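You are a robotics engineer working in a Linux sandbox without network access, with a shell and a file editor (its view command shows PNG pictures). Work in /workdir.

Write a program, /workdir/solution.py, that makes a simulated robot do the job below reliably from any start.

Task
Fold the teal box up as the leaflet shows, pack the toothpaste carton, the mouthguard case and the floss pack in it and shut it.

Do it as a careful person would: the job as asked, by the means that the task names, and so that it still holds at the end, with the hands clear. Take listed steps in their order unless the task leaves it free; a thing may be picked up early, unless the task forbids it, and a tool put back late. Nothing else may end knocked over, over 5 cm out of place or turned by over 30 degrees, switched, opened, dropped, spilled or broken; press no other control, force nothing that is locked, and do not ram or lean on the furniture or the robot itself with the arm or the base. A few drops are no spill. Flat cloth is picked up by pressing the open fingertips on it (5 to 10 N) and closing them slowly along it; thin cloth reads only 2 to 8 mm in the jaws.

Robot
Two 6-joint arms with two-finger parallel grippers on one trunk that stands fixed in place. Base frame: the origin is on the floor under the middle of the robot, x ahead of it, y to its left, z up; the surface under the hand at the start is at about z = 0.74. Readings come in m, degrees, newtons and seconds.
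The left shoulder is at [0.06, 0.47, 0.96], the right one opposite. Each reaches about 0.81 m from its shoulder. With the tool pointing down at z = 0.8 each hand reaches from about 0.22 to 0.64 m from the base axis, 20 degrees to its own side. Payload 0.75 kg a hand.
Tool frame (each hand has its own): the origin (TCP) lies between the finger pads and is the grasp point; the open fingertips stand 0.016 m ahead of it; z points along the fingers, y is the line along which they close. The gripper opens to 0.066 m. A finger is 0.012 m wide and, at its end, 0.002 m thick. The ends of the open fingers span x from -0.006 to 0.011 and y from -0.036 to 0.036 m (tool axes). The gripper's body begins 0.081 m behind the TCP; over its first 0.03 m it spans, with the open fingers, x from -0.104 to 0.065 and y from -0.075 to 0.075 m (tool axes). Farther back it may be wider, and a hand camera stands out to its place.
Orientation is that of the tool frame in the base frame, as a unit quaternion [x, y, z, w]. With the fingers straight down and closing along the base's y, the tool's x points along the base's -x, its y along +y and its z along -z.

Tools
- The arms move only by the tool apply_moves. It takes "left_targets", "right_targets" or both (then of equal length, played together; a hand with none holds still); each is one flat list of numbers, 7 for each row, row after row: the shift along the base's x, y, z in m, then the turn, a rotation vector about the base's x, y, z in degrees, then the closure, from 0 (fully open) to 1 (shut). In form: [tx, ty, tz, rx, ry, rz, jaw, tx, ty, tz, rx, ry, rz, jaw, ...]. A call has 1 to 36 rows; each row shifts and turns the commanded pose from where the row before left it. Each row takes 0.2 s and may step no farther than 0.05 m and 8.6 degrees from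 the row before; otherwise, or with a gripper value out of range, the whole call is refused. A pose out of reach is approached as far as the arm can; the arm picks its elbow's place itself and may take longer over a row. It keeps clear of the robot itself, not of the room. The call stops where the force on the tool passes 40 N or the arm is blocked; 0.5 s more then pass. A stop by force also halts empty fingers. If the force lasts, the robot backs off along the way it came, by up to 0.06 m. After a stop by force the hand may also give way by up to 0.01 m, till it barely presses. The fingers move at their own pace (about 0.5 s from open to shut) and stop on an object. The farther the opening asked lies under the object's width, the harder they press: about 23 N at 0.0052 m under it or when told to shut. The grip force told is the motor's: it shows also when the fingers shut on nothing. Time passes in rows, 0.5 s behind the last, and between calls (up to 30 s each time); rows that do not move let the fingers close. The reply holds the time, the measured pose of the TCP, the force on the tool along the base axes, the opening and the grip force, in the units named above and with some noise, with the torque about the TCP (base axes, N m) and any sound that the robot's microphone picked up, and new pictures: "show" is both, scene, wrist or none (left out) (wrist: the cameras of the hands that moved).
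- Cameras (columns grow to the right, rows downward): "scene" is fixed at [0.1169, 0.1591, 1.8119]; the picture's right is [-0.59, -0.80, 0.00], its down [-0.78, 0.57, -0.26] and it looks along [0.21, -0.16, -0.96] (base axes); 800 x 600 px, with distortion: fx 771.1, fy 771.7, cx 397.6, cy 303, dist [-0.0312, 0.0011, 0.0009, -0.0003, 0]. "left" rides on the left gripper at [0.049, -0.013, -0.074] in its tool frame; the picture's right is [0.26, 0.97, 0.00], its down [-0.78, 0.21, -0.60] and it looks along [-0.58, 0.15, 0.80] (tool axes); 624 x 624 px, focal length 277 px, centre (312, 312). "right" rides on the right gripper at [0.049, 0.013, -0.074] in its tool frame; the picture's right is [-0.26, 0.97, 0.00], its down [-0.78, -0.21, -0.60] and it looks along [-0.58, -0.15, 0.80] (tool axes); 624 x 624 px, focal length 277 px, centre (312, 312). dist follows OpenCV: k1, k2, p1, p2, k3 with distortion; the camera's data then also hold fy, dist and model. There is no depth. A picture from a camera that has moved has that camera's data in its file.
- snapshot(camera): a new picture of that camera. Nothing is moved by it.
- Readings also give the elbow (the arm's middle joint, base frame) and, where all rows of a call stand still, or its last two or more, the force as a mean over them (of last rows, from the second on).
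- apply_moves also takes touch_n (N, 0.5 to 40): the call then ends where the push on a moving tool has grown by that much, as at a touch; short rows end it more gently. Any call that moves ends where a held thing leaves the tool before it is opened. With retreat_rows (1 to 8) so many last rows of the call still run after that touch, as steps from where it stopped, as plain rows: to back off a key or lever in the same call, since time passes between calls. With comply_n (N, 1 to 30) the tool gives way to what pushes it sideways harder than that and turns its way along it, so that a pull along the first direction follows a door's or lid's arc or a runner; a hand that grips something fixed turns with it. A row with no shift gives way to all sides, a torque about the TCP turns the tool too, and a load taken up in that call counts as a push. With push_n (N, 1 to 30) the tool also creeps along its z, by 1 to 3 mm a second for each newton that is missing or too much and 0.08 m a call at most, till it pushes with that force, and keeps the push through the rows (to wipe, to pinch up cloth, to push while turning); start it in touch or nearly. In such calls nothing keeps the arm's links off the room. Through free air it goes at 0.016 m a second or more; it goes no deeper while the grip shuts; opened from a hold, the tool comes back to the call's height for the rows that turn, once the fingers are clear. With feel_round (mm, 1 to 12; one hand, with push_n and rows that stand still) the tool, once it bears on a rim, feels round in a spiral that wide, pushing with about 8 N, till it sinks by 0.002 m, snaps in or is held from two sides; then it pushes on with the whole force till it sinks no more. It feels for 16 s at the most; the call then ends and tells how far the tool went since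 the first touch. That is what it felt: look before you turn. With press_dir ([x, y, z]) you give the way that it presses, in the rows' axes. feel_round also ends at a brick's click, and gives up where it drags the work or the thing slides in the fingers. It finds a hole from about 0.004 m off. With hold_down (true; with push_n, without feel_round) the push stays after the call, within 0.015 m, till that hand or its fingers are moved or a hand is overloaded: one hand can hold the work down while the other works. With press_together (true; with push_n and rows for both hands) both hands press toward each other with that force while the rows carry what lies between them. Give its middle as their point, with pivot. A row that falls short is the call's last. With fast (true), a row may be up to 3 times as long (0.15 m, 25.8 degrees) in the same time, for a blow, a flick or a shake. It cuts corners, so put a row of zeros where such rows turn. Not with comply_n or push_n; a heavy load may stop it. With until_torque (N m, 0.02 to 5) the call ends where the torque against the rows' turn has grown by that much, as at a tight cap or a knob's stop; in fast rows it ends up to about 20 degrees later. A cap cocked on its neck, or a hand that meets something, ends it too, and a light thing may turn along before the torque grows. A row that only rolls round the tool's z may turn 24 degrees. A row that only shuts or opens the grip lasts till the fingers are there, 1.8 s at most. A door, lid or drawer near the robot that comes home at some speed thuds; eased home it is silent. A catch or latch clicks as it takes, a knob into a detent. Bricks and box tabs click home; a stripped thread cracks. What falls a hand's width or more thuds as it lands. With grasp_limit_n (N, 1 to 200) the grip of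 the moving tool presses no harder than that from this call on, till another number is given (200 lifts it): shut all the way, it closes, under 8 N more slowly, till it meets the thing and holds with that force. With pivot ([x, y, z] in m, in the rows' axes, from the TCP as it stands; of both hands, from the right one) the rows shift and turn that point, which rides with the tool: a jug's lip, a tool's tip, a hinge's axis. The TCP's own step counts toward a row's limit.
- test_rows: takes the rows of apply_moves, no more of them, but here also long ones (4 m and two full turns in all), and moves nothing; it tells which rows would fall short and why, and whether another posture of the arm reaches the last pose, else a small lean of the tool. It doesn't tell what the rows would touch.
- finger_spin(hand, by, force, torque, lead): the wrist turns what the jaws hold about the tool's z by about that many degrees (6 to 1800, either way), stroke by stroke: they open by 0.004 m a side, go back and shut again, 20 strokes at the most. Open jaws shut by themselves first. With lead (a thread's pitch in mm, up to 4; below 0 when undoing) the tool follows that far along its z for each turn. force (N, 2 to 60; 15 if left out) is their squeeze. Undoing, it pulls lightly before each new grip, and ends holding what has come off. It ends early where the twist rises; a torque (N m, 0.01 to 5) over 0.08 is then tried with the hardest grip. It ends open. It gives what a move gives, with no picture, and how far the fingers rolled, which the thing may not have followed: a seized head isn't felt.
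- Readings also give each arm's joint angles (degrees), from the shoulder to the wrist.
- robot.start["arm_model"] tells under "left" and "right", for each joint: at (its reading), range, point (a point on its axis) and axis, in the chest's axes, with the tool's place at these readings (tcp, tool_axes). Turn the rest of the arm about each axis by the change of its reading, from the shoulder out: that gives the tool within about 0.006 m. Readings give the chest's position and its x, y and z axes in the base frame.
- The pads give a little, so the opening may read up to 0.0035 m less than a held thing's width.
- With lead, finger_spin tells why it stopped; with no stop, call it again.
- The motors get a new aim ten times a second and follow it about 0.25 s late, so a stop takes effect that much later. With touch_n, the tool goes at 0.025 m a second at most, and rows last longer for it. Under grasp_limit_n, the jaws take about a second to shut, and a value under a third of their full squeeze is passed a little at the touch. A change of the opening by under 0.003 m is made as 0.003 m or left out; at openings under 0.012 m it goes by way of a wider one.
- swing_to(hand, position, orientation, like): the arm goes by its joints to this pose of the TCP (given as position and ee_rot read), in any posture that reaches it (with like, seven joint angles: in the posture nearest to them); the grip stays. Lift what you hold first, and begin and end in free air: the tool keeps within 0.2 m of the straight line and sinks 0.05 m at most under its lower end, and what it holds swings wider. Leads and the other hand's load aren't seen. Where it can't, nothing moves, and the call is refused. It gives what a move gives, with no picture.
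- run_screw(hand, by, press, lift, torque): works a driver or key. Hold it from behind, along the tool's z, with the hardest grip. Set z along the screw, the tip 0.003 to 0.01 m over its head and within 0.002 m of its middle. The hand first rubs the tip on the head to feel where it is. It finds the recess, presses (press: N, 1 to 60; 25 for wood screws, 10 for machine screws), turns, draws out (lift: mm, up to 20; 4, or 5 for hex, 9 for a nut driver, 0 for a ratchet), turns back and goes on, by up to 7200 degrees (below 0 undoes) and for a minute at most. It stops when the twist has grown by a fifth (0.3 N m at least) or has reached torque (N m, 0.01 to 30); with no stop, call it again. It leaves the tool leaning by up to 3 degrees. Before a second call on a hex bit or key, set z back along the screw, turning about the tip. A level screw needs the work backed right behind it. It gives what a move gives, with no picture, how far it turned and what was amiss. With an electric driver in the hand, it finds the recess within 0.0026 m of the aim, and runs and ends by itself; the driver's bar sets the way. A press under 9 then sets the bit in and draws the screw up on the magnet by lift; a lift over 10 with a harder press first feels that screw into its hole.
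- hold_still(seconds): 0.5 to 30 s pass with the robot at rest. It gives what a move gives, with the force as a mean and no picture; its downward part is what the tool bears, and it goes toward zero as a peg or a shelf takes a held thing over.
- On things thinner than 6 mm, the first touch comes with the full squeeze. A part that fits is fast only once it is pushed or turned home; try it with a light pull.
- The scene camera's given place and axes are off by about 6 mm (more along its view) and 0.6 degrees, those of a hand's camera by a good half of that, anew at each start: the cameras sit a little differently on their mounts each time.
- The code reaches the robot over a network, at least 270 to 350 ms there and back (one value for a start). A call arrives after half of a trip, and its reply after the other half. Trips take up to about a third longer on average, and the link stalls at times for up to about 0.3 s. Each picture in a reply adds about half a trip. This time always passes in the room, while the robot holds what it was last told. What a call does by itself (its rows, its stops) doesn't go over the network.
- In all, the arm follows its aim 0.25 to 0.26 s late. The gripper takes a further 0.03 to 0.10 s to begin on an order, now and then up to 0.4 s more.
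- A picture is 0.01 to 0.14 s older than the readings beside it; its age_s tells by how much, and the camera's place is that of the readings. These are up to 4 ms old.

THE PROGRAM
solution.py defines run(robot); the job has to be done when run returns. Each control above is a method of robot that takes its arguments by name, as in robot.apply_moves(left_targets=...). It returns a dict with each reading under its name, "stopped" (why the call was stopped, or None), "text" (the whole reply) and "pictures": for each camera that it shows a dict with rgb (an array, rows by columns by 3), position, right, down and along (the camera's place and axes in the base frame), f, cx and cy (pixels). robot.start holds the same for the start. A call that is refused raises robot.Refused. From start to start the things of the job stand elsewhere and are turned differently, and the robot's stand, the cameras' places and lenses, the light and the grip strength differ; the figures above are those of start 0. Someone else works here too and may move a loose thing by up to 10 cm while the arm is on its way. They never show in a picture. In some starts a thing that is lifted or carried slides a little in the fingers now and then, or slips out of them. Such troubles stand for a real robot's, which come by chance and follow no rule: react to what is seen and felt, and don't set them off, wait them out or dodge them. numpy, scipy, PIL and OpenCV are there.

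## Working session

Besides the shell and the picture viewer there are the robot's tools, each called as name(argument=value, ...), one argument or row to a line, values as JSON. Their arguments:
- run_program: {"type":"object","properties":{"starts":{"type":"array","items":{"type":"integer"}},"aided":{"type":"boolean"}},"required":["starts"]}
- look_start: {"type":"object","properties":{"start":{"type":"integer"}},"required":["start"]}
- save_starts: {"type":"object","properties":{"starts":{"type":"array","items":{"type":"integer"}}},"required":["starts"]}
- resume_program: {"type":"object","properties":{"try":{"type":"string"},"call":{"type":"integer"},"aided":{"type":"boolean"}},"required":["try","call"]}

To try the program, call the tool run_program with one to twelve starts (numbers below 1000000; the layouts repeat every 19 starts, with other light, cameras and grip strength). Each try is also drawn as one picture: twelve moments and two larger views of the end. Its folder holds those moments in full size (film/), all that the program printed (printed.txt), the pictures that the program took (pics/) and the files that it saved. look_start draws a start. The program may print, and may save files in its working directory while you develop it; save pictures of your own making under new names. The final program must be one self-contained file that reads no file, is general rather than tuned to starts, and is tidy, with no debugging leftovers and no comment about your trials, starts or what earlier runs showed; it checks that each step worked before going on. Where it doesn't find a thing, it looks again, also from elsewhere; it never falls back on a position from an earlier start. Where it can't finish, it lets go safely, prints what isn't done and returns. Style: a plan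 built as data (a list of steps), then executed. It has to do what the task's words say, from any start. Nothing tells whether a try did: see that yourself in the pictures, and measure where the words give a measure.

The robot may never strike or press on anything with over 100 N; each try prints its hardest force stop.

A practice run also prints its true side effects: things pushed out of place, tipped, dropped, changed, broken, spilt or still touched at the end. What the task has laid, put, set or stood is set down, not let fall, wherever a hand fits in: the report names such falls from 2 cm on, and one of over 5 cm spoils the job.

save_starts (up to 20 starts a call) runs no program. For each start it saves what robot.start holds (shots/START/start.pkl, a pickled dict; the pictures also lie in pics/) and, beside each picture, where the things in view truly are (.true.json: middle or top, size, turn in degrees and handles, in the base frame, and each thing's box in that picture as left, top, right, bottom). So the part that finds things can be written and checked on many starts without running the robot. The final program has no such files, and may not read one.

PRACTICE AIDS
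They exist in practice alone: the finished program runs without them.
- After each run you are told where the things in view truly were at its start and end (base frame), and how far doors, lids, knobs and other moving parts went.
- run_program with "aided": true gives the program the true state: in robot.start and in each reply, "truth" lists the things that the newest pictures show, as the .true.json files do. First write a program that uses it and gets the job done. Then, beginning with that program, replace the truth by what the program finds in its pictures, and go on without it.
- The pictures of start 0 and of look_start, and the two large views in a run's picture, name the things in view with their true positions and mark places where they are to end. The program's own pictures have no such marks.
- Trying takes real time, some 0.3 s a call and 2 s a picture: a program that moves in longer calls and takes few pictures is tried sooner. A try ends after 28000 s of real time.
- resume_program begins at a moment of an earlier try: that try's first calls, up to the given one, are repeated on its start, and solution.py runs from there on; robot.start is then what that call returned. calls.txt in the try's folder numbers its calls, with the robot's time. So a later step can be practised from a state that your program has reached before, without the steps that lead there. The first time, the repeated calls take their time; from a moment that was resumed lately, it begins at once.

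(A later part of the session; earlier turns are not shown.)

View /workdir/v/a.png

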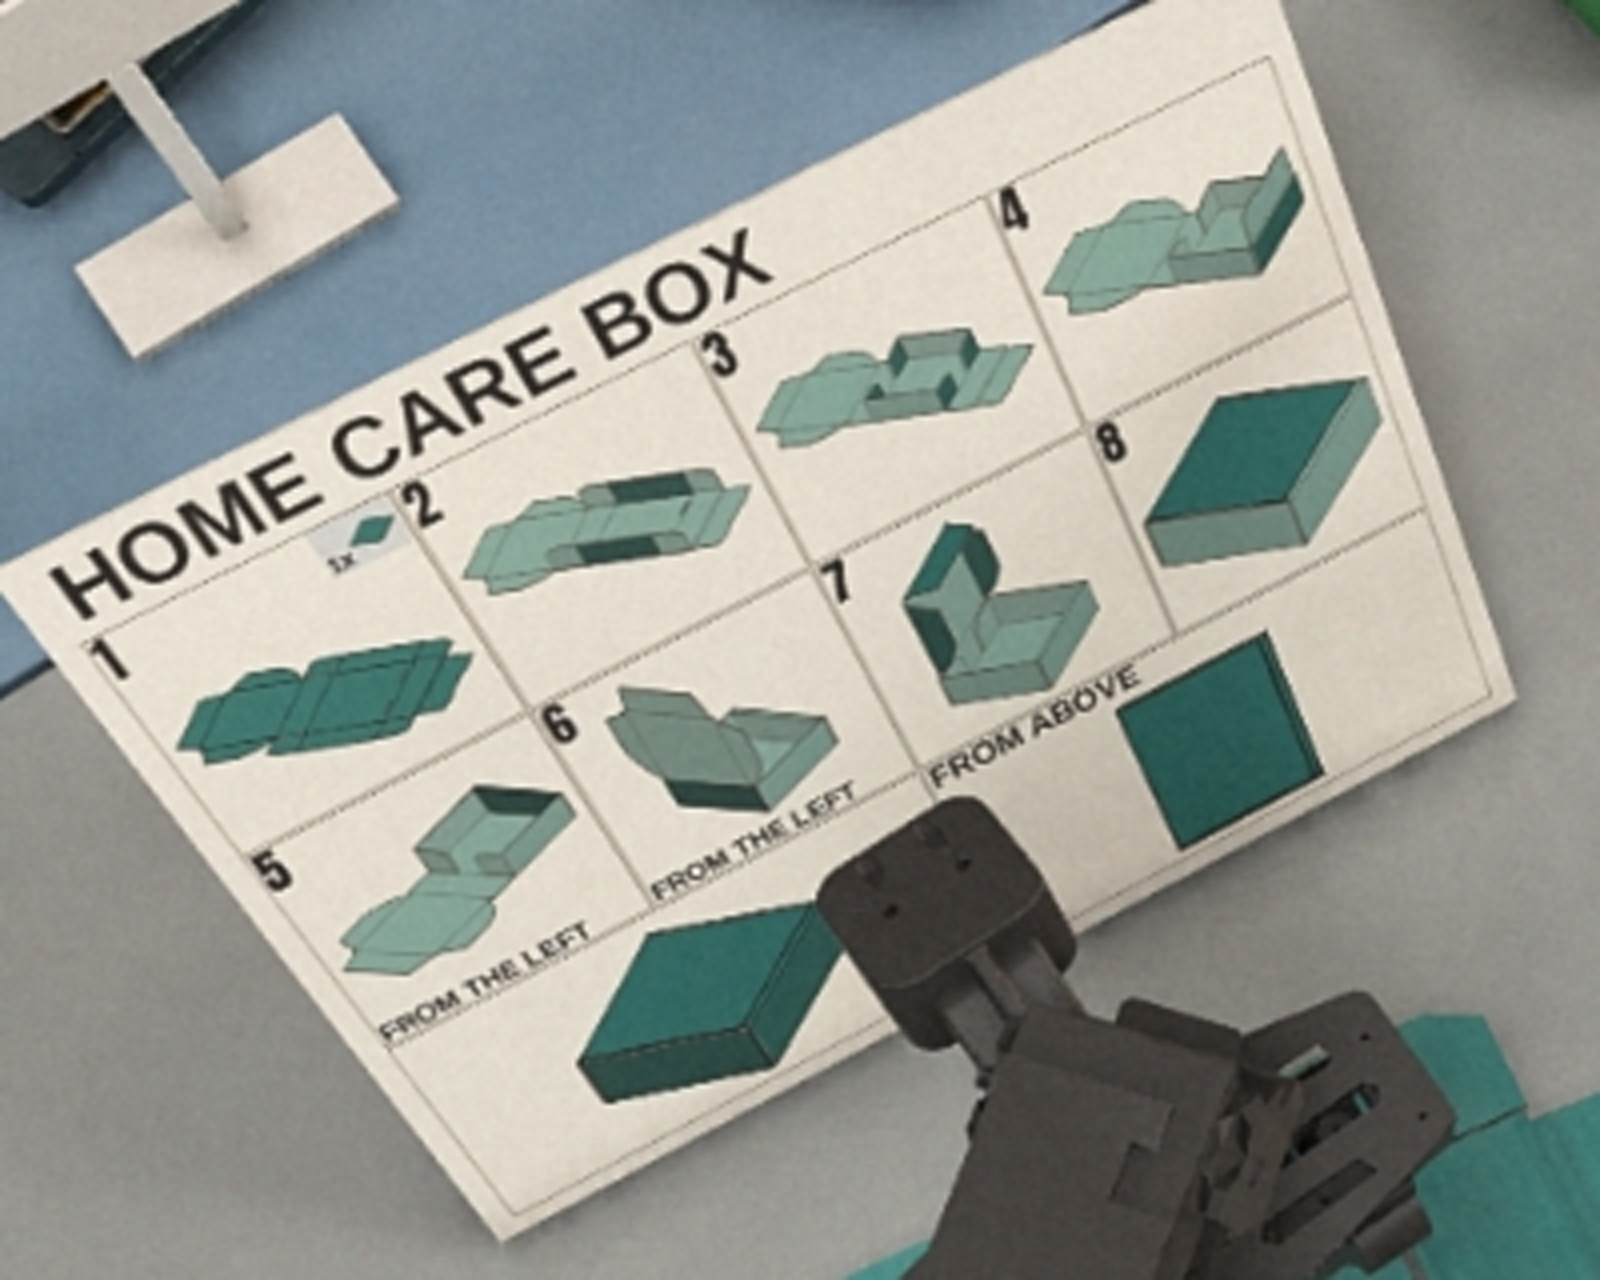

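View /workdir/v/b.png

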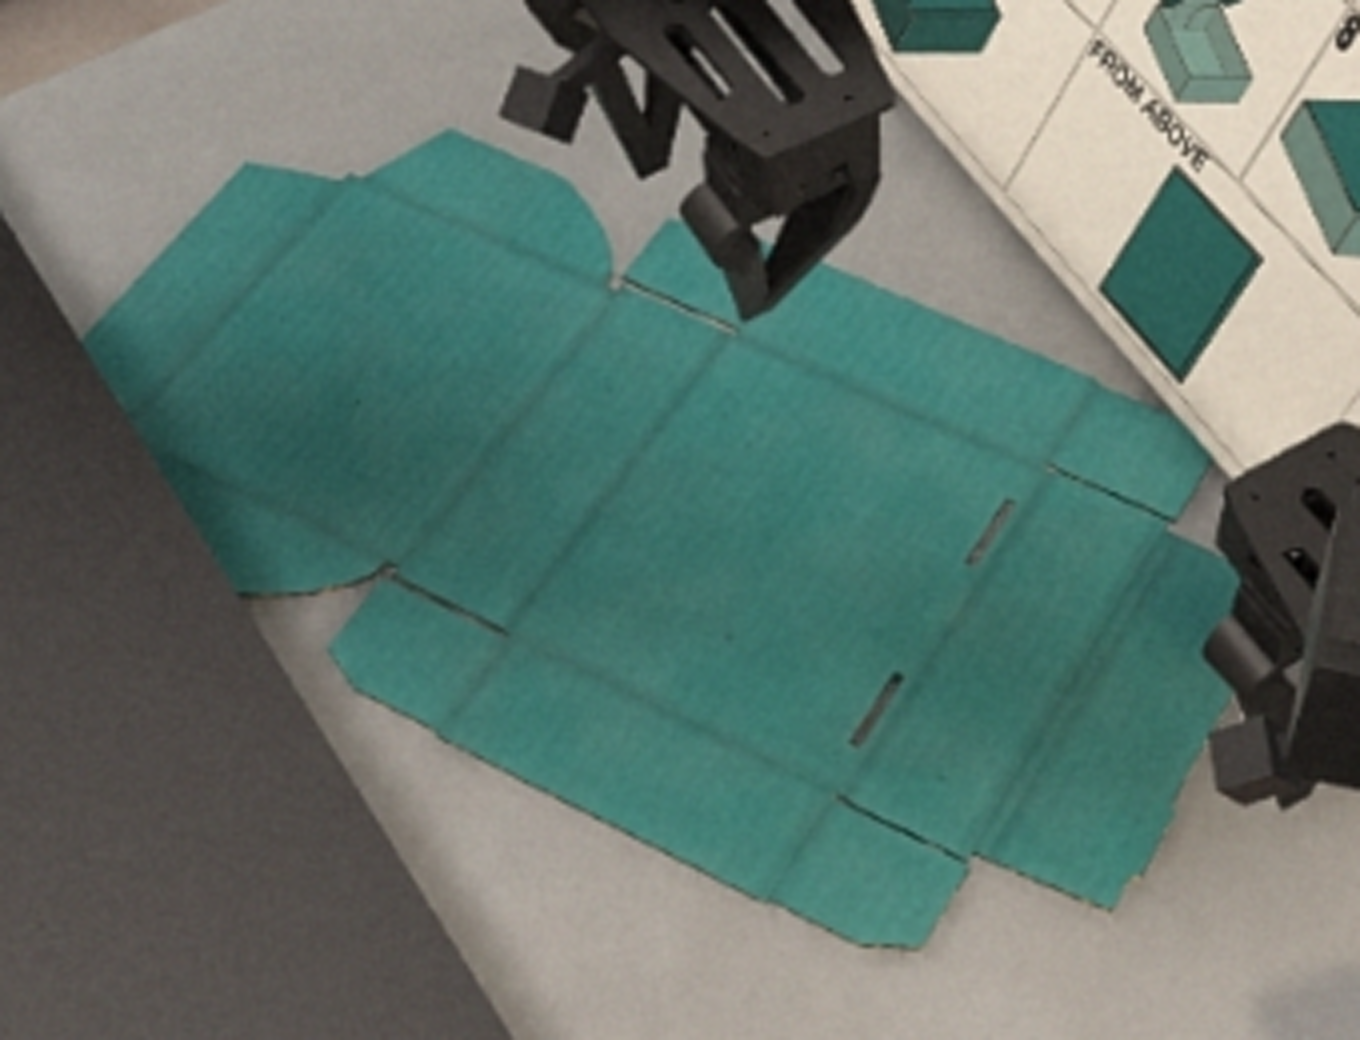

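```bash
cd /workdir; python3 -c "
import json, glob, numpy as np, collections
acc=collections.defaultdict(list)
names=collections.Counter()
for f in sorted(glob.glob('shots/*/pics/*.true.json')):
    d=json.load(open(f))
    T={t['name']:t for t in d['things']}
    for n in T: names[n]+=1
    if 'teal box' not in T: continue
    c=np.array(T['teal box']['centre'])
    # yaw from pivots
    if 'teal box lid' in T and 'teal box inner wall' in T:
        v=np.array(T['teal box lid']['centre'])-np.array(T['teal box inner wall']['centre'])
        a=np.arctan2(-v[0],v[1])
    else: continue
    R=np.array([[np.cos(a),np.sin(a),0],[-np.sin(a),np.cos(a),0],[0,0,1]])
    for n,t in T.items():
        if n.startswith('teal box '):
            for k in ('centre','pivot','top'):
                if k in t: acc[n,k].append(R@(np.array(t[k])-c))
            if 'handles' in t: acc[n,'handles'].append(R@(np.array(t['handles'][0])-c))
            if 'axis' in t: acc[n,'axis'].append(R@np.array(t['axis'])/1000)
print(names)
for k,v in sorted(acc.items()): print(k,len(v),np.round(np.mean(v,0)*1000,1),np.round(np.std(v,0)*1000,1))
"
python3 -c "
import pickle, json
for i in range(19):
    d=pickle.load(open(f'/workdir/shots/{i}/start.pkl','rb'))
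    p=d['pictures']
    print(i,d['left_position'],d['right_position'],d['chest position'],d['arm_model']['left']['point'][1],d['arm_model']['right']['point'][1], p['scene']['position'],p['scene']['f'],p['left']['f'],p['right']['f'],p['left']['rgb'].shape,p['scene']['rgb'].shape,'dist' in p['left'])
"
```

```text
Counter({'teal box': 57, 'toothpaste carton': 57, 'teal box inside': 57, 'mouthguard case': 57, 'floss pack': 57, 'teal box back wall': 57, 'teal box right side': 57, 'teal box front wall': 54, 'teal box left side': 54, 'teal box wall top': 54, 'teal box left back ear': 54, 'teal box inner wall': 54, 'teal box right back ear': 51, 'teal box left front ear': 48, 'teal box right front ear': 48, 'teal box lid': 48, 'teal box right lid wing': 21, 'teal box left lid wing': 18, 'leaflet': 3, 'new sieve': 3, 'teal box lid flap': 3})
('teal box back wall', 'axis') 45 [ 1. -0.  0.] [0. 0. 0.]
('teal box back wall', 'centre') 45 [  0.  103.2   0. ] [0.3 0.5 0. ]
('teal box back wall', 'pivot') 45 [ 0.2 76.6  0. ] [0.4 0.4 0. ]
('teal box front wall', 'axis') 42 [-1.  0.  0.] [0. 0. 0.]
('teal box front wall', 'centre') 42 [   0.2 -103.3    0. ] [0.5 0.4 0. ]
('teal box front wall', 'pivot') 42 [  0.3 -76.6   0. ] [0.4 0.5 0. ]
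('teal box inner wall', 'axis') 45 [-1.  0.  0.] [0. 0. 0.]
('teal box inner wall', 'centre') 45 [ 1.000e-01 -1.626e+02  0.000e+00] [0.3 0.5 0. ]
('teal box inner wall', 'handles') 45 [ 1.000e-01 -1.807e+02  0.000e+00] [0.4 0.5 0. ]
('teal box inner wall', 'pivot') 45 [ 1.000e-01 -1.364e+02  0.000e+00] [0.5 0.4 0. ]
('teal box inside', 'top') 45 [0.  1.5 2. ] [0.3 0.5 0. ]
('teal box left back ear', 'axis') 42 [ 1. -0.  0.] [0. 0. 0.]
('teal box left back ear', 'centre') 42 [-112.8  102.3    0. ] [0.3 0.4 0. ]
('teal box left back ear', 'handles') 42 [-102.4  125.1    0. ] [0.3 0.6 0. ]
('teal box left back ear', 'pivot') 42 [-113.6   73.2    0. ] [0.3 0.5 0. ]
('teal box left front ear', 'axis') 36 [-1.  0.  0.] [0. 0. 0.]
('teal box left front ear', 'centre') 36 [-112.9 -102.6    0. ] [0.4 0.5 0. ]
('teal box left front ear', 'handles') 36 [-102.4 -125.4    0. ] [0.4 0.4 0. ]
('teal box left front ear', 'pivot') 36 [-113.7  -73.2    0. ] [0.3 0.5 0. ]
('teal box left lid wing', 'axis') 12 [0. 1. 0.] [0. 0. 0.]
('teal box left lid wing', 'centre') 12 [-102.1  204.     0. ] [0.4 0.4 0. ]
('teal box left lid wing', 'handles') 12 [-119.1  216.8    0. ] [0.5 0.5 0. ]
('teal box left lid wing', 'pivot') 12 [-82.1 201.3   0. ] [0.4 0.5 0. ]
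('teal box left side', 'axis') 42 [0. 1. 0.] [0. 0. 0.]
('teal box left side', 'centre') 42 [-113.    0.    0.] [0.3 0.4 0. ]
('teal box left side', 'pivot') 42 [-86.4  -0.1   0. ] [0.3 0.5 0. ]
('teal box lid', 'axis') 45 [ 1. -0.  0.] [0. 0. 0.]
('teal box lid', 'centre') 45 [1.000e-01 2.013e+02 0.000e+00] [0.3 0.5 0. ]
('teal box lid', 'pivot') 45 [1.000e-01 1.296e+02 0.000e+00] [0.4 0.4 0. ]
('teal box lid flap', 'axis') 3 [ 1. -0.  0.] [0. 0. 0.]
('teal box lid flap', 'centre') 3 [1.000e-01 2.952e+02 0.000e+00] [0. 0. 0.]
('teal box lid flap', 'handles') 3 [1.000e-01 3.104e+02 0.000e+00] [0. 0. 0.]
('teal box lid flap', 'pivot') 3 [-2.000e-01  2.732e+02  0.000e+00] [0. 0. 0.]
('teal box right back ear', 'axis') 39 [ 1. -0.  0.] [0. 0. 0.]
('teal box right back ear', 'centre') 39 [113.2 102.6   0. ] [0.3 0.5 0. ]
('teal box right back ear', 'handles') 39 [108.9 125.2   0. ] [0.3 0.4 0. ]
('teal box right back ear', 'pivot') 39 [113.9  73.2   0. ] [0.4 0.3 0. ]
('teal box right front ear', 'axis') 39 [-1. -0.  0.] [0. 0. 0.]
('teal box right front ear', 'centre') 39 [ 113.2 -102.5    0. ] [0.5 0.4 0. ]
('teal box right front ear', 'handles') 39 [ 108.9 -125.1    0. ] [0.5 0.5 0. ]
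('teal box right front ear', 'pivot') 39 [113.8 -73.2   0. ] [0.4 0.5 0. ]
('teal box right lid wing', 'axis') 15 [-0. -1.  0.] [0. 0. 0.]
('teal box right lid wing', 'centre') 15 [102.6 204.6   0. ] [0.5 0.4 0. ]
('teal box right lid wing', 'handles') 15 [119.4 217.2   0. ] [0.3 0.6 0. ]
('teal box right lid wing', 'pivot') 15 [ 82.1 201.3   0. ] [0.3 0.6 0. ]
('teal box right side', 'axis') 45 [-0. -1.  0.] [0. 0. 0.]
('teal box right side', 'centre') 45 [ 1.132e+02 -1.000e-01  0.000e+00] [0.3 0.4 0. ]
('teal box right side', 'pivot') 45 [86.7 -0.   0. ] [0.4 0.4 0. ]
('teal box wall top', 'axis') 45 [-1.  0.  0.] [0. 0. 0.]
('teal box wall top', 'centre') 45 [ 1.000e-01 -1.333e+02  0.000e+00] [0.4 0.3 0. ]
('teal box wall top', 'pivot') 45 [   0.2 -129.7    0. ] [0.4 0.5 0. ]
0 [0.331, 0.1257, 1.0046] [0.4431, -0.2582, 0.99] [-0.0002, 0.0, 0.96] [0.06, 0.47, 0.0] [0.06, -0.47, 0.0] [0.1169 0.1591 1.8119] 771.1 276.6 276.6 (624, 624, 3) (600, 800, 3) False
1 [0.3727, 0.1907, 1.0295] [0.3307, -0.1268, 1.0206] [-0.0, -0.0001, 0.9599] [0.06, 0.47, 0.0] [0.06, -0.47, 0.0] [-0.0964  0.1529  2.0262] 782.4 276.6 276.6 (624, 624, 3) (600, 800, 3) False
2 [0.321, 0.1495, 1.0171] [0.3308, -0.1264, 1.0184] [0.0001, 0.0, 0.9601] [0.06, 0.47, 0.0] [0.06, -0.47, 0.0] [ 0.0705 -0.1414  1.7355] 782.4 276.6 276.6 (624, 624, 3) (600, 800, 3) False
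3 [0.3128, 0.1671, 1.0523] [0.2831, -0.0653, 1.0725] [0.0002, 0.0001, 0.9601] [0.06, 0.47, 0.0] [0.06, -0.47, 0.0] [-0.09    0.0592  2.0394] 782.4 276.6 276.6 (624, 624, 3) (600, 800, 3) False
4 [0.3367, 0.1101, 1.0255] [0.3825, -0.1688, 0.9869] [0.0, 0.0002, 0.9601] [0.06, 0.47, 0.0] [0.06, -0.47, 0.0] [ 0.0752 -0.3678  1.6242] 661.1 276.6 276.6 (624, 624, 3) (600, 800, 3) False
5 [0.3439, 0.0844, 0.9768] [0.3902, -0.2809, 0.9731] [-0.0001, 0.0001, 0.96] [0.06, 0.47, 0.0] [0.06, -0.47, 0.0] [0.0073 0.0807 1.7713] 778.0 276.6 276.6 (624, 624, 3) (600, 800, 3) False
6 [0.3376, 0.3389, 1.0445] [0.3514, -0.044, 1.0044] [0.0001, 0.0, 0.9598] [0.06, 0.47, 0.0] [0.06, -0.47, 0.0] [-0.0556  0.3869  2.1276] 782.4 276.6 276.6 (624, 624, 3) (600, 800, 3) False
7 [0.2675, 0.1121, 1.0642] [0.3251, -0.1399, 1.0119] [0.0001, -0.0, 0.9601] [0.06, 0.47, 0.0] [0.06, -0.47, 0.0] [0.2211 0.8207 1.4797] 603.6 276.6 276.6 (624, 624, 3) (600, 800, 3) False
8 [0.4055, 0.2158, 1.005] [0.3299, -0.7116, 0.9946] [0.0002, 0.0, 0.9599] [0.06, 0.47, 0.0] [0.06, -0.47, 0.0] [ 0.053  -0.2494  1.9095] 572.2 276.6 276.6 (624, 624, 3) (600, 800, 3) False
9 [0.4528, 0.3933, 0.9695] [0.347, -0.069, 0.9876] [-0.0, 0.0001, 0.9598] [0.06, 0.47, 0.0] [0.06, -0.47, 0.0] [0.0794 0.0485 1.6993] 546.4 276.6 276.6 (624, 624, 3) (600, 800, 3) False
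10 [0.3626, 0.2079, 1.0078] [0.3186, -0.1541, 1.0207] [0.0001, 0.0, 0.9601] [0.06, 0.47, 0.0] [0.06, -0.47, 0.0] [0.2403 0.8157 1.3827] 611.7 276.6 276.6 (624, 624, 3) (600, 800, 3) False
11 [0.2771, 0.0855, 1.0665] [0.3845, -0.1648, 0.9811] [-0.0, -0.0001, 0.9598] [0.06, 0.47, 0.0] [0.06, -0.47, 0.0] [ 0.0681 -0.0072  2.1466] 782.4 276.6 276.6 (624, 624, 3) (600, 800, 3) False
12 [0.3341, 0.1174, 0.9869] [0.3125, -0.1669, 1.0706] [0.0, 0.0001, 0.9601] [0.06, 0.47, 0.0] [0.06, -0.47, 0.0] [0.0358 0.0268 1.741 ] 683.7 276.6 276.6 (624, 624, 3) (600, 800, 3) False
13 [0.3209, 0.1503, 1.0223] [0.3391, -0.1008, 1.0116] [-0.0, 0.0, 0.9599] [0.06, 0.47, 0.0] [0.06, -0.47, 0.0] [ 0.136  -0.0122  1.8079] 609.1 276.6 276.6 (624, 624, 3) (600, 800, 3) False
14 [0.3746, 0.186, 0.9781] [0.3235, -0.1432, 1.0061] [-0.0001, -0.0002, 0.9601] [0.06, 0.47, 0.0] [0.06, -0.47, 0.0] [-0.0144 -0.1849  2.0708] 782.4 276.6 276.6 (624, 624, 3) (600, 800, 3) False
15 [0.3142, 0.1635, 1.0411] [0.3363, -0.1102, 1.0137] [-0.0, 0.0, 0.96] [0.06, 0.47, 0.0] [0.06, -0.47, 0.0] [-0.0128  0.0666  2.0812] 782.4 276.6 276.6 (624, 624, 3) (600, 800, 3) False
16 [0.3698, 0.1965, 1.0357] [0.3351, -0.1146, 1.0238] [-0.0001, -0.0001, 0.9601] [0.06, 0.47, 0.0] [0.06, -0.47, 0.0] [ 0.009  -0.0725  2.0936] 782.4 276.6 276.6 (624, 624, 3) (600, 800, 3) False
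17 [0.35, 0.0525, 0.9899] [0.4441, -0.3997, 0.9763] [0.0, 0.0001, 0.9601] [0.06, 0.47, 0.0] [0.06, -0.47, 0.0] [ 0.0973 -0.0248  1.7763] 713.0 276.6 276.6 (624, 624, 3) (600, 800, 3) False
18 [0.3226, 0.1453, 1.0156] [0.325, -0.1401, 0.9932] [0.0, -0.0, 0.96] [0.06, 0.47, 0.0] [0.06, -0.47, 0.0] [0.2005 0.0651 1.7665] 773.7 276.6 276.6 (624, 624, 3) (600, 800, 3) False
```

```bash
mkdir -p /workdir/dev && cd /workdir/dev && cat > base0.py <<'EOF'
import numpy as np, cv2, pickle, json, time
from scipy.spatial.transform import Rotation as Rot
np.set_printoptions(precision=4, suppress=True, linewidth=200)
def unit(v):
    v=np.asarray(v,float); return v/np.linalg.norm(v)
def frame(z,y):
    z=unit(z); y=np.asarray(y,float); y=unit(y-z*(y@z)); return np.column_stack([np.cross(y,z),y,z])
def rv(v): return Rot.from_rotvec(v,degrees=True).as_matrix()
DOWN=frame([0,0,-1],[0,1,0])
CAM={'left':(np.array([0.049,-0.013,-0.074]),np.array([[0.26,0.97,0],[-0.78,0.21,-0.6],[-0.58,0.15,0.8]]).T),
     'right':(np.array([0.049,0.013,-0.074]),np.array([[-0.26,0.97,0],[-0.78,-0.21,-0.6],[-0.58,-0.15,0.8]]).T)}
class Bot:
    def __init__(s,robot):
        s.r=robot; s.last=robot.start; s.log=[]
        s.cmd={h:s.meas(h) for h in('left','right')}
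        s.jaw={h:1-robot.start[h+'_grip_width']/0.066 for h in('left','right')}
        s.jaw={h:float(np.clip(v,0,1)) for h,v in s.jaw.items()}
        s.rec('start',robot.start)
    def meas(s,h):
        return np.array(s.last[h+'_position']),Rot.from_quat(s.last[h+'_ee_rot']).as_matrix()
    def rec(s,tag,r):
        s.log.append((tag,r,{h:(p.copy(),R.copy()) for h,(p,R) in s.cmd.items()}))
        if 'left_position' in r: s.last=r
    def save(s):
        pickle.dump(s.log,open('log.pkl','wb'))
    def rows(s,h,path,step,turn):
        p,R=s.cmd[h]; out=[]
        for (q,Q,j) in path:
            q=np.asarray(q,float)
            w=Rot.from_matrix(Q@R.T).as_rotvec(degrees=True)
            n=int(max(1,np.ceil(np.linalg.norm(q-p)/step),np.ceil(np.linalg.norm(w)/turn)))
            j=s.jaw[h] if j is None else j
            s.jaw[h]=j
            out+=[[*((q-p)/n),*(w/n),j]]*n
            p,R=q,Q
        s.cmd[h]=(p,R)
        return out
    def go(s,tag='',step=0.04,turn=8,show='none',left=None,right=None,**kw):
        rows={h:s.rows(h,pa,step,turn) for h,pa in(('left',left),('right',right)) if pa}
        n=max(len(v) for v in rows.values())
        for h in rows: rows[h]+=[[0]*6+[s.jaw[h]]]*(n-len(rows[h]))
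        for i in range(0,n,36):
            a={h+'_targets':[float(x) for r in v[i:i+36] for x in r] for h,v in rows.items()}
            if show!='none' and i+36>=n: a['show']=show
            r=s.r.apply_moves(**a,**kw)
            s.rec(tag,r)
            if r['stopped']: print('STOP',tag,r['stopped']); break
        for h in rows: s.tell(tag,h)
        return r
    def tell(s,tag,h):
        p,R=s.meas(h)
        print(f"{tag:14s} {h:5s} t={s.last['time_s']:.1f} p={p} err={(p-s.cmd[h][0])*1000} rot={Rot.from_matrix(R@s.cmd[h][1].T).as_rotvec(degrees=True).round(1)} F={s.last[h+'_contact_force']} w={s.last[h+'_grip_width']} q={s.last[h+'_joint angles']}")
    def snap(s,cam,tag=''):
        r=s.r.snapshot(camera=cam); s.rec(tag,r); return r
def camlook(h,pos,along,down):
    z=unit(along); y=np.asarray(down,float); y=unit(y-z*(y@z)); Rc=np.column_stack([np.cross(y,z),y,z])
    C=Rot.from_matrix(CAM[h][1]).as_matrix()
    R=Rc@C.T
    return np.asarray(pos)-R@CAM[h][0],R,None
EOF
cat > p1.py <<'EOF'
def run(robot):
    b=Bot(robot)
    print([k for k in robot.start])
    print(robot.start.get('truth'))
    try:
        r=b.go('away',left=[([0.3,0.5,1.05],DOWN,None)],right=[([0.3,-0.45,1.05],DOWN,None)],show='both')
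        print(r['text'])
        r=b.snap('scene'); print(r.keys()); print(r['text'])
        for y in (0.05,0.2,0.35):
            b.go('blank',left=[camlook('left',[0.36,y,0.95],[0.15,0,-1],[1,0,0])],show='wrist')
        b.go('leaf',left=[camlook('left',[0.42,0.3,1.02],[1,0.1,-0.6],[0,0,1])],show='both')
        b.go('leaf',left=[camlook('left',[0.44,0.15,1.02],[1,0.1,-0.6],[0,0,1])],show='both')
        b.go('back',left=[([0.36,0.25,1.0],DOWN,None)])
        H=frame([0,-1,-0.3],[1,0,0])
        b.go('see',left=[([0.36,0.15,0.95],rv([-35,0,0])@rv([0,0,-90])@DOWN,None)],right=[([0.36,-0.03,0.9],DOWN,None)],show='both')
        b.go('see',right=[([0.36,-0.03,0.9],DOWN,1)],show='both')
        b.snap('left')
        b.go('see',right=[([0.36,-0.03,0.9],rv([0,0,90])@DOWN,1)],show='both')
        b.snap('left')
        b.go('see',right=[([0.36,-0.03,0.9],rv([0,0,90])@DOWN,0)],show='both')
        b.snap('left')
    finally:
        b.save()
EOF
cat base0.py p1.py > ../solution.py
```

```text
(no output)
```

run_program(
  starts=[14],
  aided=true,
)

```text
start 14: the program ran to its end; ended at 31 s after 15 calls; force stops 0; side effects: none; picture: runs/002_start14/film.png
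truly, at the start (base frame, m): teal box middle [0.402, 0.191, 0.741], turned 0.0 degrees; toothpaste carton middle [0.314, -0.082, 0.753], turned -24.0 degrees; teal box inside top [0.402, 0.193, 0.743], turned 0.0 degrees; mouthguard case middle [0.494, -0.255, 0.752], turned -143.0 degrees; floss pack middle [0.492, -0.065, 0.75], turned 40.0 degrees; teal box left side middle [0.289, 0.191, 0.741], turned to -0.0 degrees (shut 90.0, open 0.0); teal box front wall middle [0.403, 0.088, 0.741], turned to -0.0 degrees (shut 90.0, open 0.0); teal box back wall middle [0.402, 0.295, 0.741], turned to -0.0 degrees (shut 90.0, open 0.0); teal box left front ear middle [0.29, 0.088, 0.741], turned to -0.0 degrees (shut 90.0, open 0.0); teal box wall top middle [0.403, 0.058, 0.741], turned to -0.0 degrees (shut 90.0, open 0.0); teal box left back ear middle [0.289, 0.293, 0.741], turned to 0.0 degrees (shut 90.0, open 0.0); teal box right side middle [0.515, 0.192, 0.741], turned to -0.0 degrees (shut 90.0, open 0.0); teal box inner wall middle [0.403, 0.029, 0.741], turned to -0.0 degrees (shut 90.0, open 0.0); teal box right front ear middle [0.516, 0.09, 0.741], turned to -0.0 degrees (shut 90.0, open 0.0); teal box right back ear middle [0.515, 0.295, 0.741], turned to 0.0 degrees (shut 90.0, open 0.0); teal box lid middle [0.401, 0.393, 0.741], turned to 0.0 degrees (shut 90.0, open 0.0)
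truly, at the end (base frame, m): teal box middle [0.402, 0.191, 0.741], turned 0.0 degrees; toothpaste carton middle [0.314, -0.082, 0.753], turned -24.0 degrees; teal box inside top [0.402, 0.193, 0.743], turned 0.0 degrees; mouthguard case middle [0.494, -0.255, 0.752], turned -143.0 degrees; floss pack middle [0.492, -0.065, 0.75], turned 40.0 degrees; teal box inner wall middle [0.403, 0.029, 0.741], turned to -0.0 degrees (shut 90.0, open 0.0); teal box wall top middle [0.403, 0.058, 0.741], turned to -0.0 degrees (shut 90.0, open 0.0); teal box front wall middle [0.403, 0.088, 0.741], turned to -0.0 degrees (shut 90.0, open 0.0); teal box left front ear middle [0.29, 0.088, 0.741], turned to -0.0 degrees (shut 90.0, open 0.0); teal box left side middle [0.289, 0.191, 0.741], turned to -0.0 degrees (shut 90.0, open 0.0); teal box right front ear middle [0.516, 0.09, 0.741], turned to -0.0 degrees (shut 90.0, open 0.0); teal box back wall middle [0.402, 0.295, 0.741], turned to -0.0 degrees (shut 90.0, open 0.0); teal box left back ear middle [0.289, 0.293, 0.741], turned to 0.0 degrees (shut 90.0, open 0.0); teal box right side middle [0.515, 0.192, 0.741], turned to -0.0 degrees (shut 90.0, open 0.0); teal box right back ear middle [0.515, 0.295, 0.741], turned to 0.0 degrees (shut 90.0, open 0.0); teal box lid middle [0.401, 0.393, 0.741], turned to 0.0 degrees (shut 90.0, open 0.0)
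truly, parts that move: teal box left side turns from 90 (shut) to 0 (open) degrees: -0 at the start, -0 to -0 on the way, -0 at the end; teal box front wall turns from 90 (shut) to 0 (open) degrees: -0 at the start, -0 to -0 on the way, -0 at the end; teal box back wall turns from 90 (shut) to 0 (open) degrees: -0 at the start, -0 to -0 on the way, -0 at the end; teal box left front ear turns from 90 (shut) to 0 (open) degrees: -0 at the start, -0 to -0 on the way, -0 at the end; teal box wall top turns from 90 (shut) to 0 (open) degrees: -0 at the start, -0 to -0 on the way, -0 at the end; teal box left back ear turns from 90 (shut) to 0 (open) degrees: 0 at the start, 0 to 0 on the way, 0 at the end; teal box right side turns from 90 (shut) to 0 (open) degrees: -0 at the start, -0 to -0 on the way, -0 at the end; teal box inner wall turns from 90 (shut) to 0 (open) degrees: -0 at the start, -0 to -0 on the way, -0 at the end
sition: [0.3052, -0.4492, 1.0522]
right_ee_rot: [0.0, 1.0, 0.007, -0.003]
right_contact_force: [11.2, 2.1, 4.6]
right_moment: [-0.02, -0.4, -0.02]
right_grip_width: 0.066
right_finger_force: 0.0
right_joint angles: [4.2, -21.2, 0.0, 113.0, 0.8, 88.5, 4.2]
right_elbow: [0.0072, -0.4739, 1.2611]
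left joints allow a turn about the tool's z of: [160.0, -180.0]
right joints allow a turn about the tool's z of: [170.0, -180.0]
chest position: [-0.0001, -0.0002, 0.9601]
chest axes: [[1.0, 0.0, 0.0], [0.0, 1.0, 0.0], [0.0, 0.0, 1.0]]
dict_keys(['stopped', 'text', 'taken', 'truth', 'pictures'])
taken
blank          left  t=7.2 p=[0.3701 0.0547 0.8608] err=[ 0.3668  4.5917 -0.0302] rot=[-0.1 -0.4  0.4] F=[-17.8, 18.1, -0.9] w=0.066 q=[45.8, 55.9, 0.0, 42.0, 20.1, 101.5, 31.8]
blank          left  t=9.1 p=[0.3664 0.2003 0.8494] err=[ -3.3332   0.1917 -11.4302] rot=[0.7 1.6 0.4] F=[14.4, -9.9, -4.4] w=0.066 q=[33.8, 36.2, 0.0, 82.5, 15.6, 87.2, 14.9]
blank          left  t=10.9 p=[0.3675 0.3504 0.8559] err=[-2.2332  0.2917 -4.9302] rot=[-0.1  1.6  0.4] F=[13.6, -4.9, -5.3] w=0.066 q=[16.3, 25.2, 0.0, 100.9, 8.2, 82.7, -1.5]
leaf           left  t=13.4 p=[0.49   0.3102 0.9549] err=[ -4.7256   2.6186 -16.0632] rot=[ 0.4  2.9 -0.2] F=[2.2, -0.9, -7.0] w=0.066 q=[24.9, 11.4, 0.0, 97.9, -12.8, 54.7, 21.3]
leaf           left  t=15.5 p=[0.5149 0.1618 0.9724] err=[0.1744 4.2186 1.4368] rot=[-0.4  0.4 -0.6] F=[-13.9, 12.8, -3.2] w=0.066 q=[39.6, 28.5, 0.0, 68.6, -16.4, 67.5, 34.2]
back           left  t=17.8 p=[0.3651 0.2467 0.9931] err=[ 5.1 -3.3 -6.9] rot=[ 0.3  0.3 -0.3] F=[12.4, -8.7, 0.3] w=0.066 q=[36.2, 5.1, 0.0, 96.6, 0.0, 78.8, 35.9]
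see            left  t=21.1 p=[0.3583 0.1518 0.9519] err=[-1.7  1.8  1.9] rot=[-0.2  1.  -0.5] F=[-10.0, 4.7, -1.0] w=0.066 q=[33.9, 7.1, 0.0, 109.7, 39.6, 50.1, -78.7]
see            right t=21.1 p=[ 0.358  -0.0355  0.9012] err=[-2.  -5.5  1.2] rot=[ 0.3  0.  -0.1] F=[-12.6, -19.3, -2.5] w=0.066 q=[55.5, 38.1, 0.0, 63.2, 0.2, 78.5, 55.5]
see            right t=23.2 p=[ 0.3587 -0.0339  0.9014] err=[-1.3 -3.9  1.4] rot=[ 0.2 -0.3 -0.1] F=[-8.2, -11.5, 0.6] w=0.0 q=[55.6, 38.4, 0.0, 62.5, -0.1, 78.8, 55.8]
see            right t=27.4 p=[ 0.3586 -0.0322  0.9005] err=[-1.4 -2.2  0.5] rot=[-0.2  1.3 -0.2] F=[-12.0, -16.5, -2.0] w=0.0 q=[55.3, 39.7, 0.0, 60.3, 1.0, 80.8, -34.7]
see            right t=29.8 p=[ 0.3589 -0.0317  0.9002] err=[-1.1 -1.7  0.2] rot=[-0.1  1.4  0. ] F=[0.4, 1.8, 3.6] w=0.0656 q=[55.3, 39.9, 0.0, 60.0, 1.0, 81.0, -34.9]
```

```bash
cd /workdir; ls runs/002_start14 runs/002_start14/pics; cat runs/002_start14/calls.txt; head -c 600 runs/002_start14/printed.txt; sed -n 3,40p runs/002_start14/printed.txt | cut -c1-250
```

```text
runs/002_start14:
calls.txt
film
film.png
log.pkl
pics
printed.txt
solution.py

runs/002_start14/pics:
000_left.json
000_left.png
000_right.json
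000_right.png
000_scene.json
000_scene.png
001_left.json
001_left.png
001_right.json
001_right.png
001_scene.json
001_scene.png
002_scene.json
002_scene.png
003_left.json
003_left.png
004_left.json
004_left.png
006_left.json
006_left.png
007_left.json
007_left.png
007_scene.json
007_scene.png
008_left.json
008_left.png
008_scene.json
008_scene.png
010_left.json
010_left.png
010_right.json
010_right.png
010_scene.json
010_scene.png
011_right.json
011_right.png
011_scene.json
011_scene.png
012_left.json
012_left.png
013_right.json
013_right.png
013_scene.json
013_scene.png
014_left.json
014_left.png
015_right.json
015_right.png
015_scene.json
015_scene.png
016_left.json
016_left.png
1 2.6 s apply_moves
2 3.5 s snapshot
3 7.2 s apply_moves
4 9.1 s apply_moves
5 10.9 s apply_moves
6 13.4 s apply_moves
7 15.5 s apply_moves
8 17.8 s apply_moves
9 21.1 s apply_moves
10 23.2 s apply_moves
11 23.9 s snapshot
12 27.4 s apply_moves
13 28.1 s snapshot
14 29.8 s apply_moves
15 30.5 s snapshot
['stopped', 'text', 'time_s', 'left_position', 'left_ee_rot', 'left_contact_force', 'left_moment', 'left_grip_width', 'left_finger_force', 'left_joint angles', 'left_elbow', 'right_position', 'right_ee_rot', 'right_contact_force', 'right_moment', 'right_grip_width', 'right_finger_force', 'right_joint angles', 'right_elbow', 'chest position', 'chest axes', 'truth', 'pictures', 'arm_model']
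[{'name': 'teal box', 'centre': [0.402, 0.191, 0.741], 'size': [0.173, 0.153, 0.003], 'yaw': 0.0, 'tilt': 0, 'foot_top_z': [0.74, 0.743]}, {'name': 'toothpaste carton', 'centre': [0.314, -0.082, 0.753], 'sizeaway           left  t=2.6 p=[0.3007 0.4981 1.0468] err=[ 0.7 -1.9 -3.2] rot=[-0.6  0.9  0. ] F=[3.0, 0.0, -6.2] w=0.066 q=[-7.1, -21.3, 0.0, 114.1, 0.5, 88.2, -7.1]
away           right t=2.6 p=[ 0.3052 -0.4492  1.0522] err=[5.2 0.8 2.2] rot=[0.8 0.3 0. ] F=[11.2, 2.1, 4.6] w=0.066 q=[4.2, -21.2, 0.0, 113.0, 0.8, 88.5, 4.2]
time_s: 2.6
left_position: [0.3007, 0.4981, 1.0468]
left_ee_rot: [0.0, 1.0, -0.005, -0.008]
left_contact_force: [3.0, 0.0, -6.2]
left_moment: [0.16, -0.36, 0.01]
left_grip_width: 0.066
left_finger_force: 0.0
left_joint angles: [-7.1, -21.3, 0.0, 114.1, 0.5, 88.2, -7.1]
left_elbow: [0.007, 0.4628, 1.2612]
right_position: [0.3052, -0.4492, 1.0522]
right_ee_rot: [0.0, 1.0, 0.007, -0.003]
right_contact_force: [11.2, 2.1, 4.6]
right_moment: [-0.02, -0.4, -0.02]
right_grip_width: 0.066
right_finger_force: 0.0
right_joint angles: [4.2, -21.2, 0.0, 113.0, 0.8, 88.5, 4.2]
right_elbow: [0.0072, -0.4739, 1.2611]
left joints allow a turn about the tool's z of: [160.0, -180.0]
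right joints allow a turn about the tool's z of: [170.0, -180.0]
chest position: [-0.0001, -0.0002, 0.9601]
chest axes: [[1.0, 0.0, 0.0], [0.0, 1.0, 0.0], [0.0, 0.0, 1.0]]
dict_keys(['stopped', 'text', 'taken', 'truth', 'pictures'])
taken
blank          left  t=7.2 p=[0.3701 0.0547 0.8608] err=[ 0.3668  4.5917 -0.0302] rot=[-0.1 -0.4  0.4] F=[-17.8, 18.1, -0.9] w=0.066 q=[45.8, 55.9, 0.0, 42.0, 20.1, 101.5, 31.8]
blank          left  t=9.1 p=[0.3664 0.2003 0.8494] err=[ -3.3332   0.1917 -11.4302] rot=[0.7 1.6 0.4] F=[14.4, -9.9, -4.4] w=0.066 q=[33.8, 36.2, 0.0, 82.5, 15.6, 87.2, 14.9]
blank          left  t=10.9 p=[0.3675 0.3504 0.8559] err=[-2.2332  0.2917 -4.9302] rot=[-0.1  1.6  0.4] F=[13.6, -4.9, -5.3] w=0.066 q=[16.3, 25.2, 0.0, 100.9, 8.2, 82.7, -1.5]
leaf           left  t=13.4 p=[0.49   0.3102 0.9549] err=[ -4.7256   2.6186 -16.0632] rot=[ 0.4  2.9 -0.2] F=[2.2, -0.9, -7.0] w=0.066 q=[24.9, 11.4, 0.0, 97.9, -12.8, 54.7, 21.3]
leaf           left  t=15.5 p=[0.5149 0.1618 0.9724] err=[0.1744 4.2186 1.4368] rot=[-0.4  0.4 -0.6] F=[-13.9, 12.8, -3.2] w=0.066 q=[39.6, 28.5, 0.0, 68.6, -16.4, 67.5, 34.2]
back           left  t=17.8 p=[0.3651 0.2467 0.9931] err=[ 5.1 -3.3 -6.9] rot=[ 0.3  0.3 -0.3] F=[12.4, -8.7, 0.3] w=0.066 q=[36.2, 5.1, 0.0, 96.6, 0.0, 78.8, 35.9]
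see            left  t=21.1 p=[0.3583 0.1518 0.9519] err=[-1.7  1.8  1.9] rot=[-0.2  1.  -0.5] F=[-10.0, 4.7, -1.0] w=0.066 q=[33.9, 7.1, 0.0, 109.7, 39.6, 50.1, -78.7]
see            right t=21.1 p=[ 0.358  -0.0355  0.9012] err=[-2.  -5.5  1.2] rot=[ 0.3  0.  -0.1] F=[-12.6, -19.3, -2.5] w=0.066 q=[55.5, 38.1, 0.0, 63.2, 0.2, 78.5, 55.5]
see            right t=23.2 p=[ 0.3587 -0.0339  0.9014] err=[-1.3 -3.9  1.4] rot=[ 0.2 -0.3 -0.1] F=[-8.2, -11.5, 0.6] w=0.0 q=[55.6, 38.4, 0.0, 62.5, -0.1, 78.8, 55.8]
see            right t=27.4 p=[ 0.3586 -0.0322  0.9005] err=[-1.4 -2.2  0.5] rot=[-0.2  1.3 -0.2] F=[-12.0, -16.5, -2.0] w=0.0 q=[55.3, 39.7, 0.0, 60.3, 1.0, 80.8, -34.7]
see            right t=29.8 p=[ 0.3589 -0.0317  0.9002] err=[-1.1 -1.7  0.2] rot=[-0.1  1.4  0. ] F=[0.4, 1.8, 3.6] w=0.0656 q=[55.3, 39.9, 0.0, 60.0, 1.0, 81.0, -34.9]
```

View /workdir/runs/002_start14/film.png

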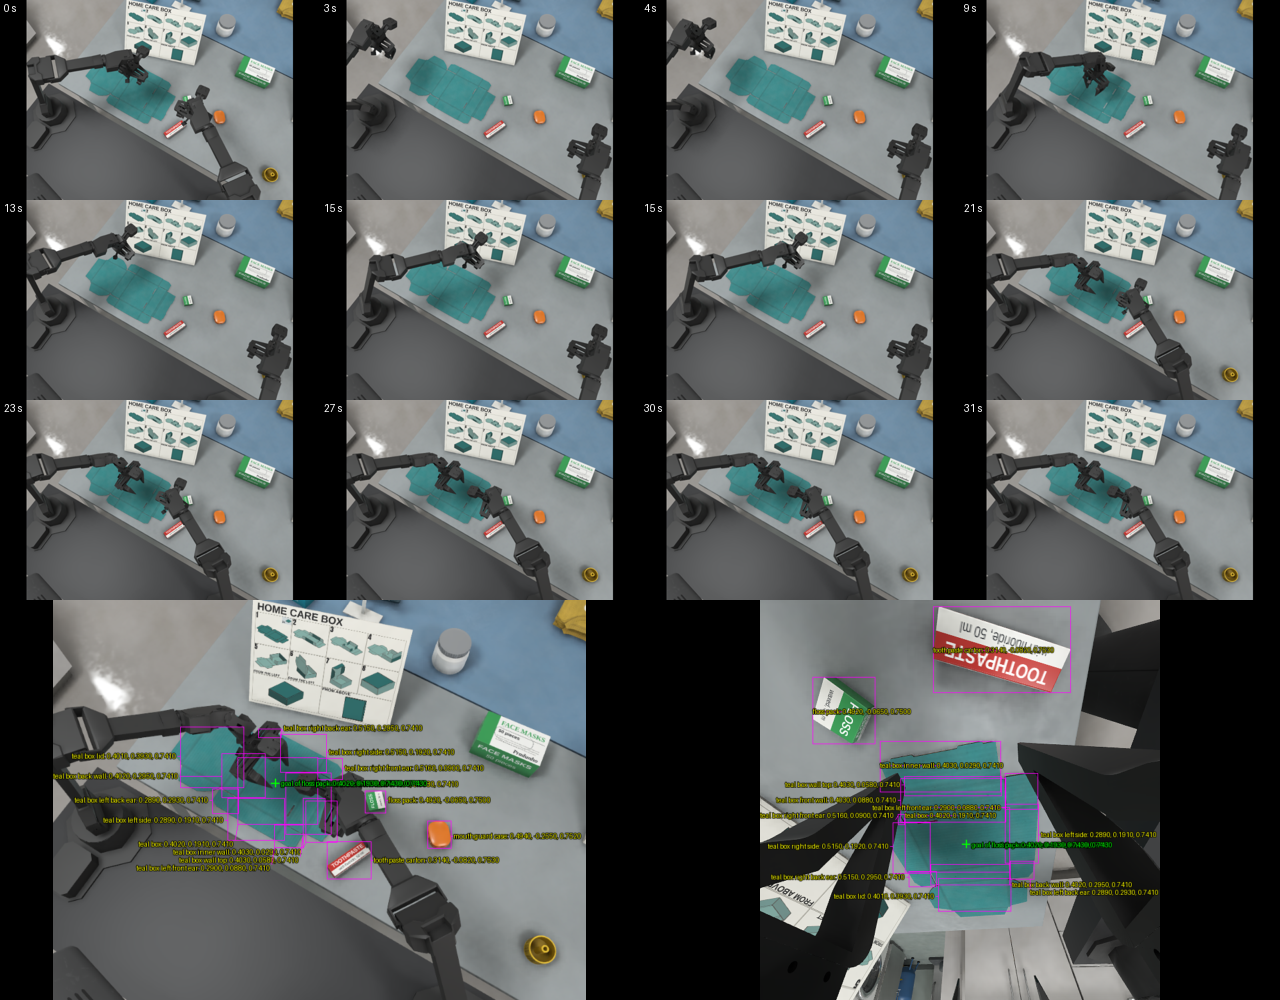

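```bash
cd /workdir; cat > dev/mont.py <<'EOF'
import sys, cv2, numpy as np
def mont(files,out,cols=3,h=624,labels=None):
    ims=[]
    for i,f in enumerate(files):
        im=cv2.imread(f) if isinstance(f,str) else f
        s=h/im.shape[0]
        im=cv2.resize(im,None,fx=s,fy=s,interpolation=cv2.INTER_AREA if s<1 else cv2.INTER_CUBIC)
        lab=labels[i] if labels else (f.split('/')[-1][:-4] if isinstance(f,str) else str(i))
        cv2.putText(im,lab,(4,16),0,0.55,(0,0,0),3); cv2.putText(im,lab,(4,16),0,0.55,(0,255,255),1)
        ims.append(im)
    rows=[np.hstack(ims[i:i+cols]) for i in range(0,len(ims),cols)]
    W=max(r.shape[1] for r in rows)
    cv2.imwrite(out,np.vstack([np.pad(r,((0,0),(0,W-r.shape[1]),(0,0))) for r in rows]))
if __name__=='__main__':
    mont(sys.argv[4:],sys.argv[1],int(sys.argv[2]),int(sys.argv[3]))
EOF
P=runs/002_start14/pics; python3 dev/mont.py v/a.png 2 900 $P/003_left.png $P/004_left.png $P/006_left.png $P/007_left.png;  python3 dev/mont.py v/b.png 3 624 $P/010_left.png $P/010_right.png $P/012_left.png $P/014_left.png $P/016_left.png $P/013_right.png
```

```text
(no output)
```

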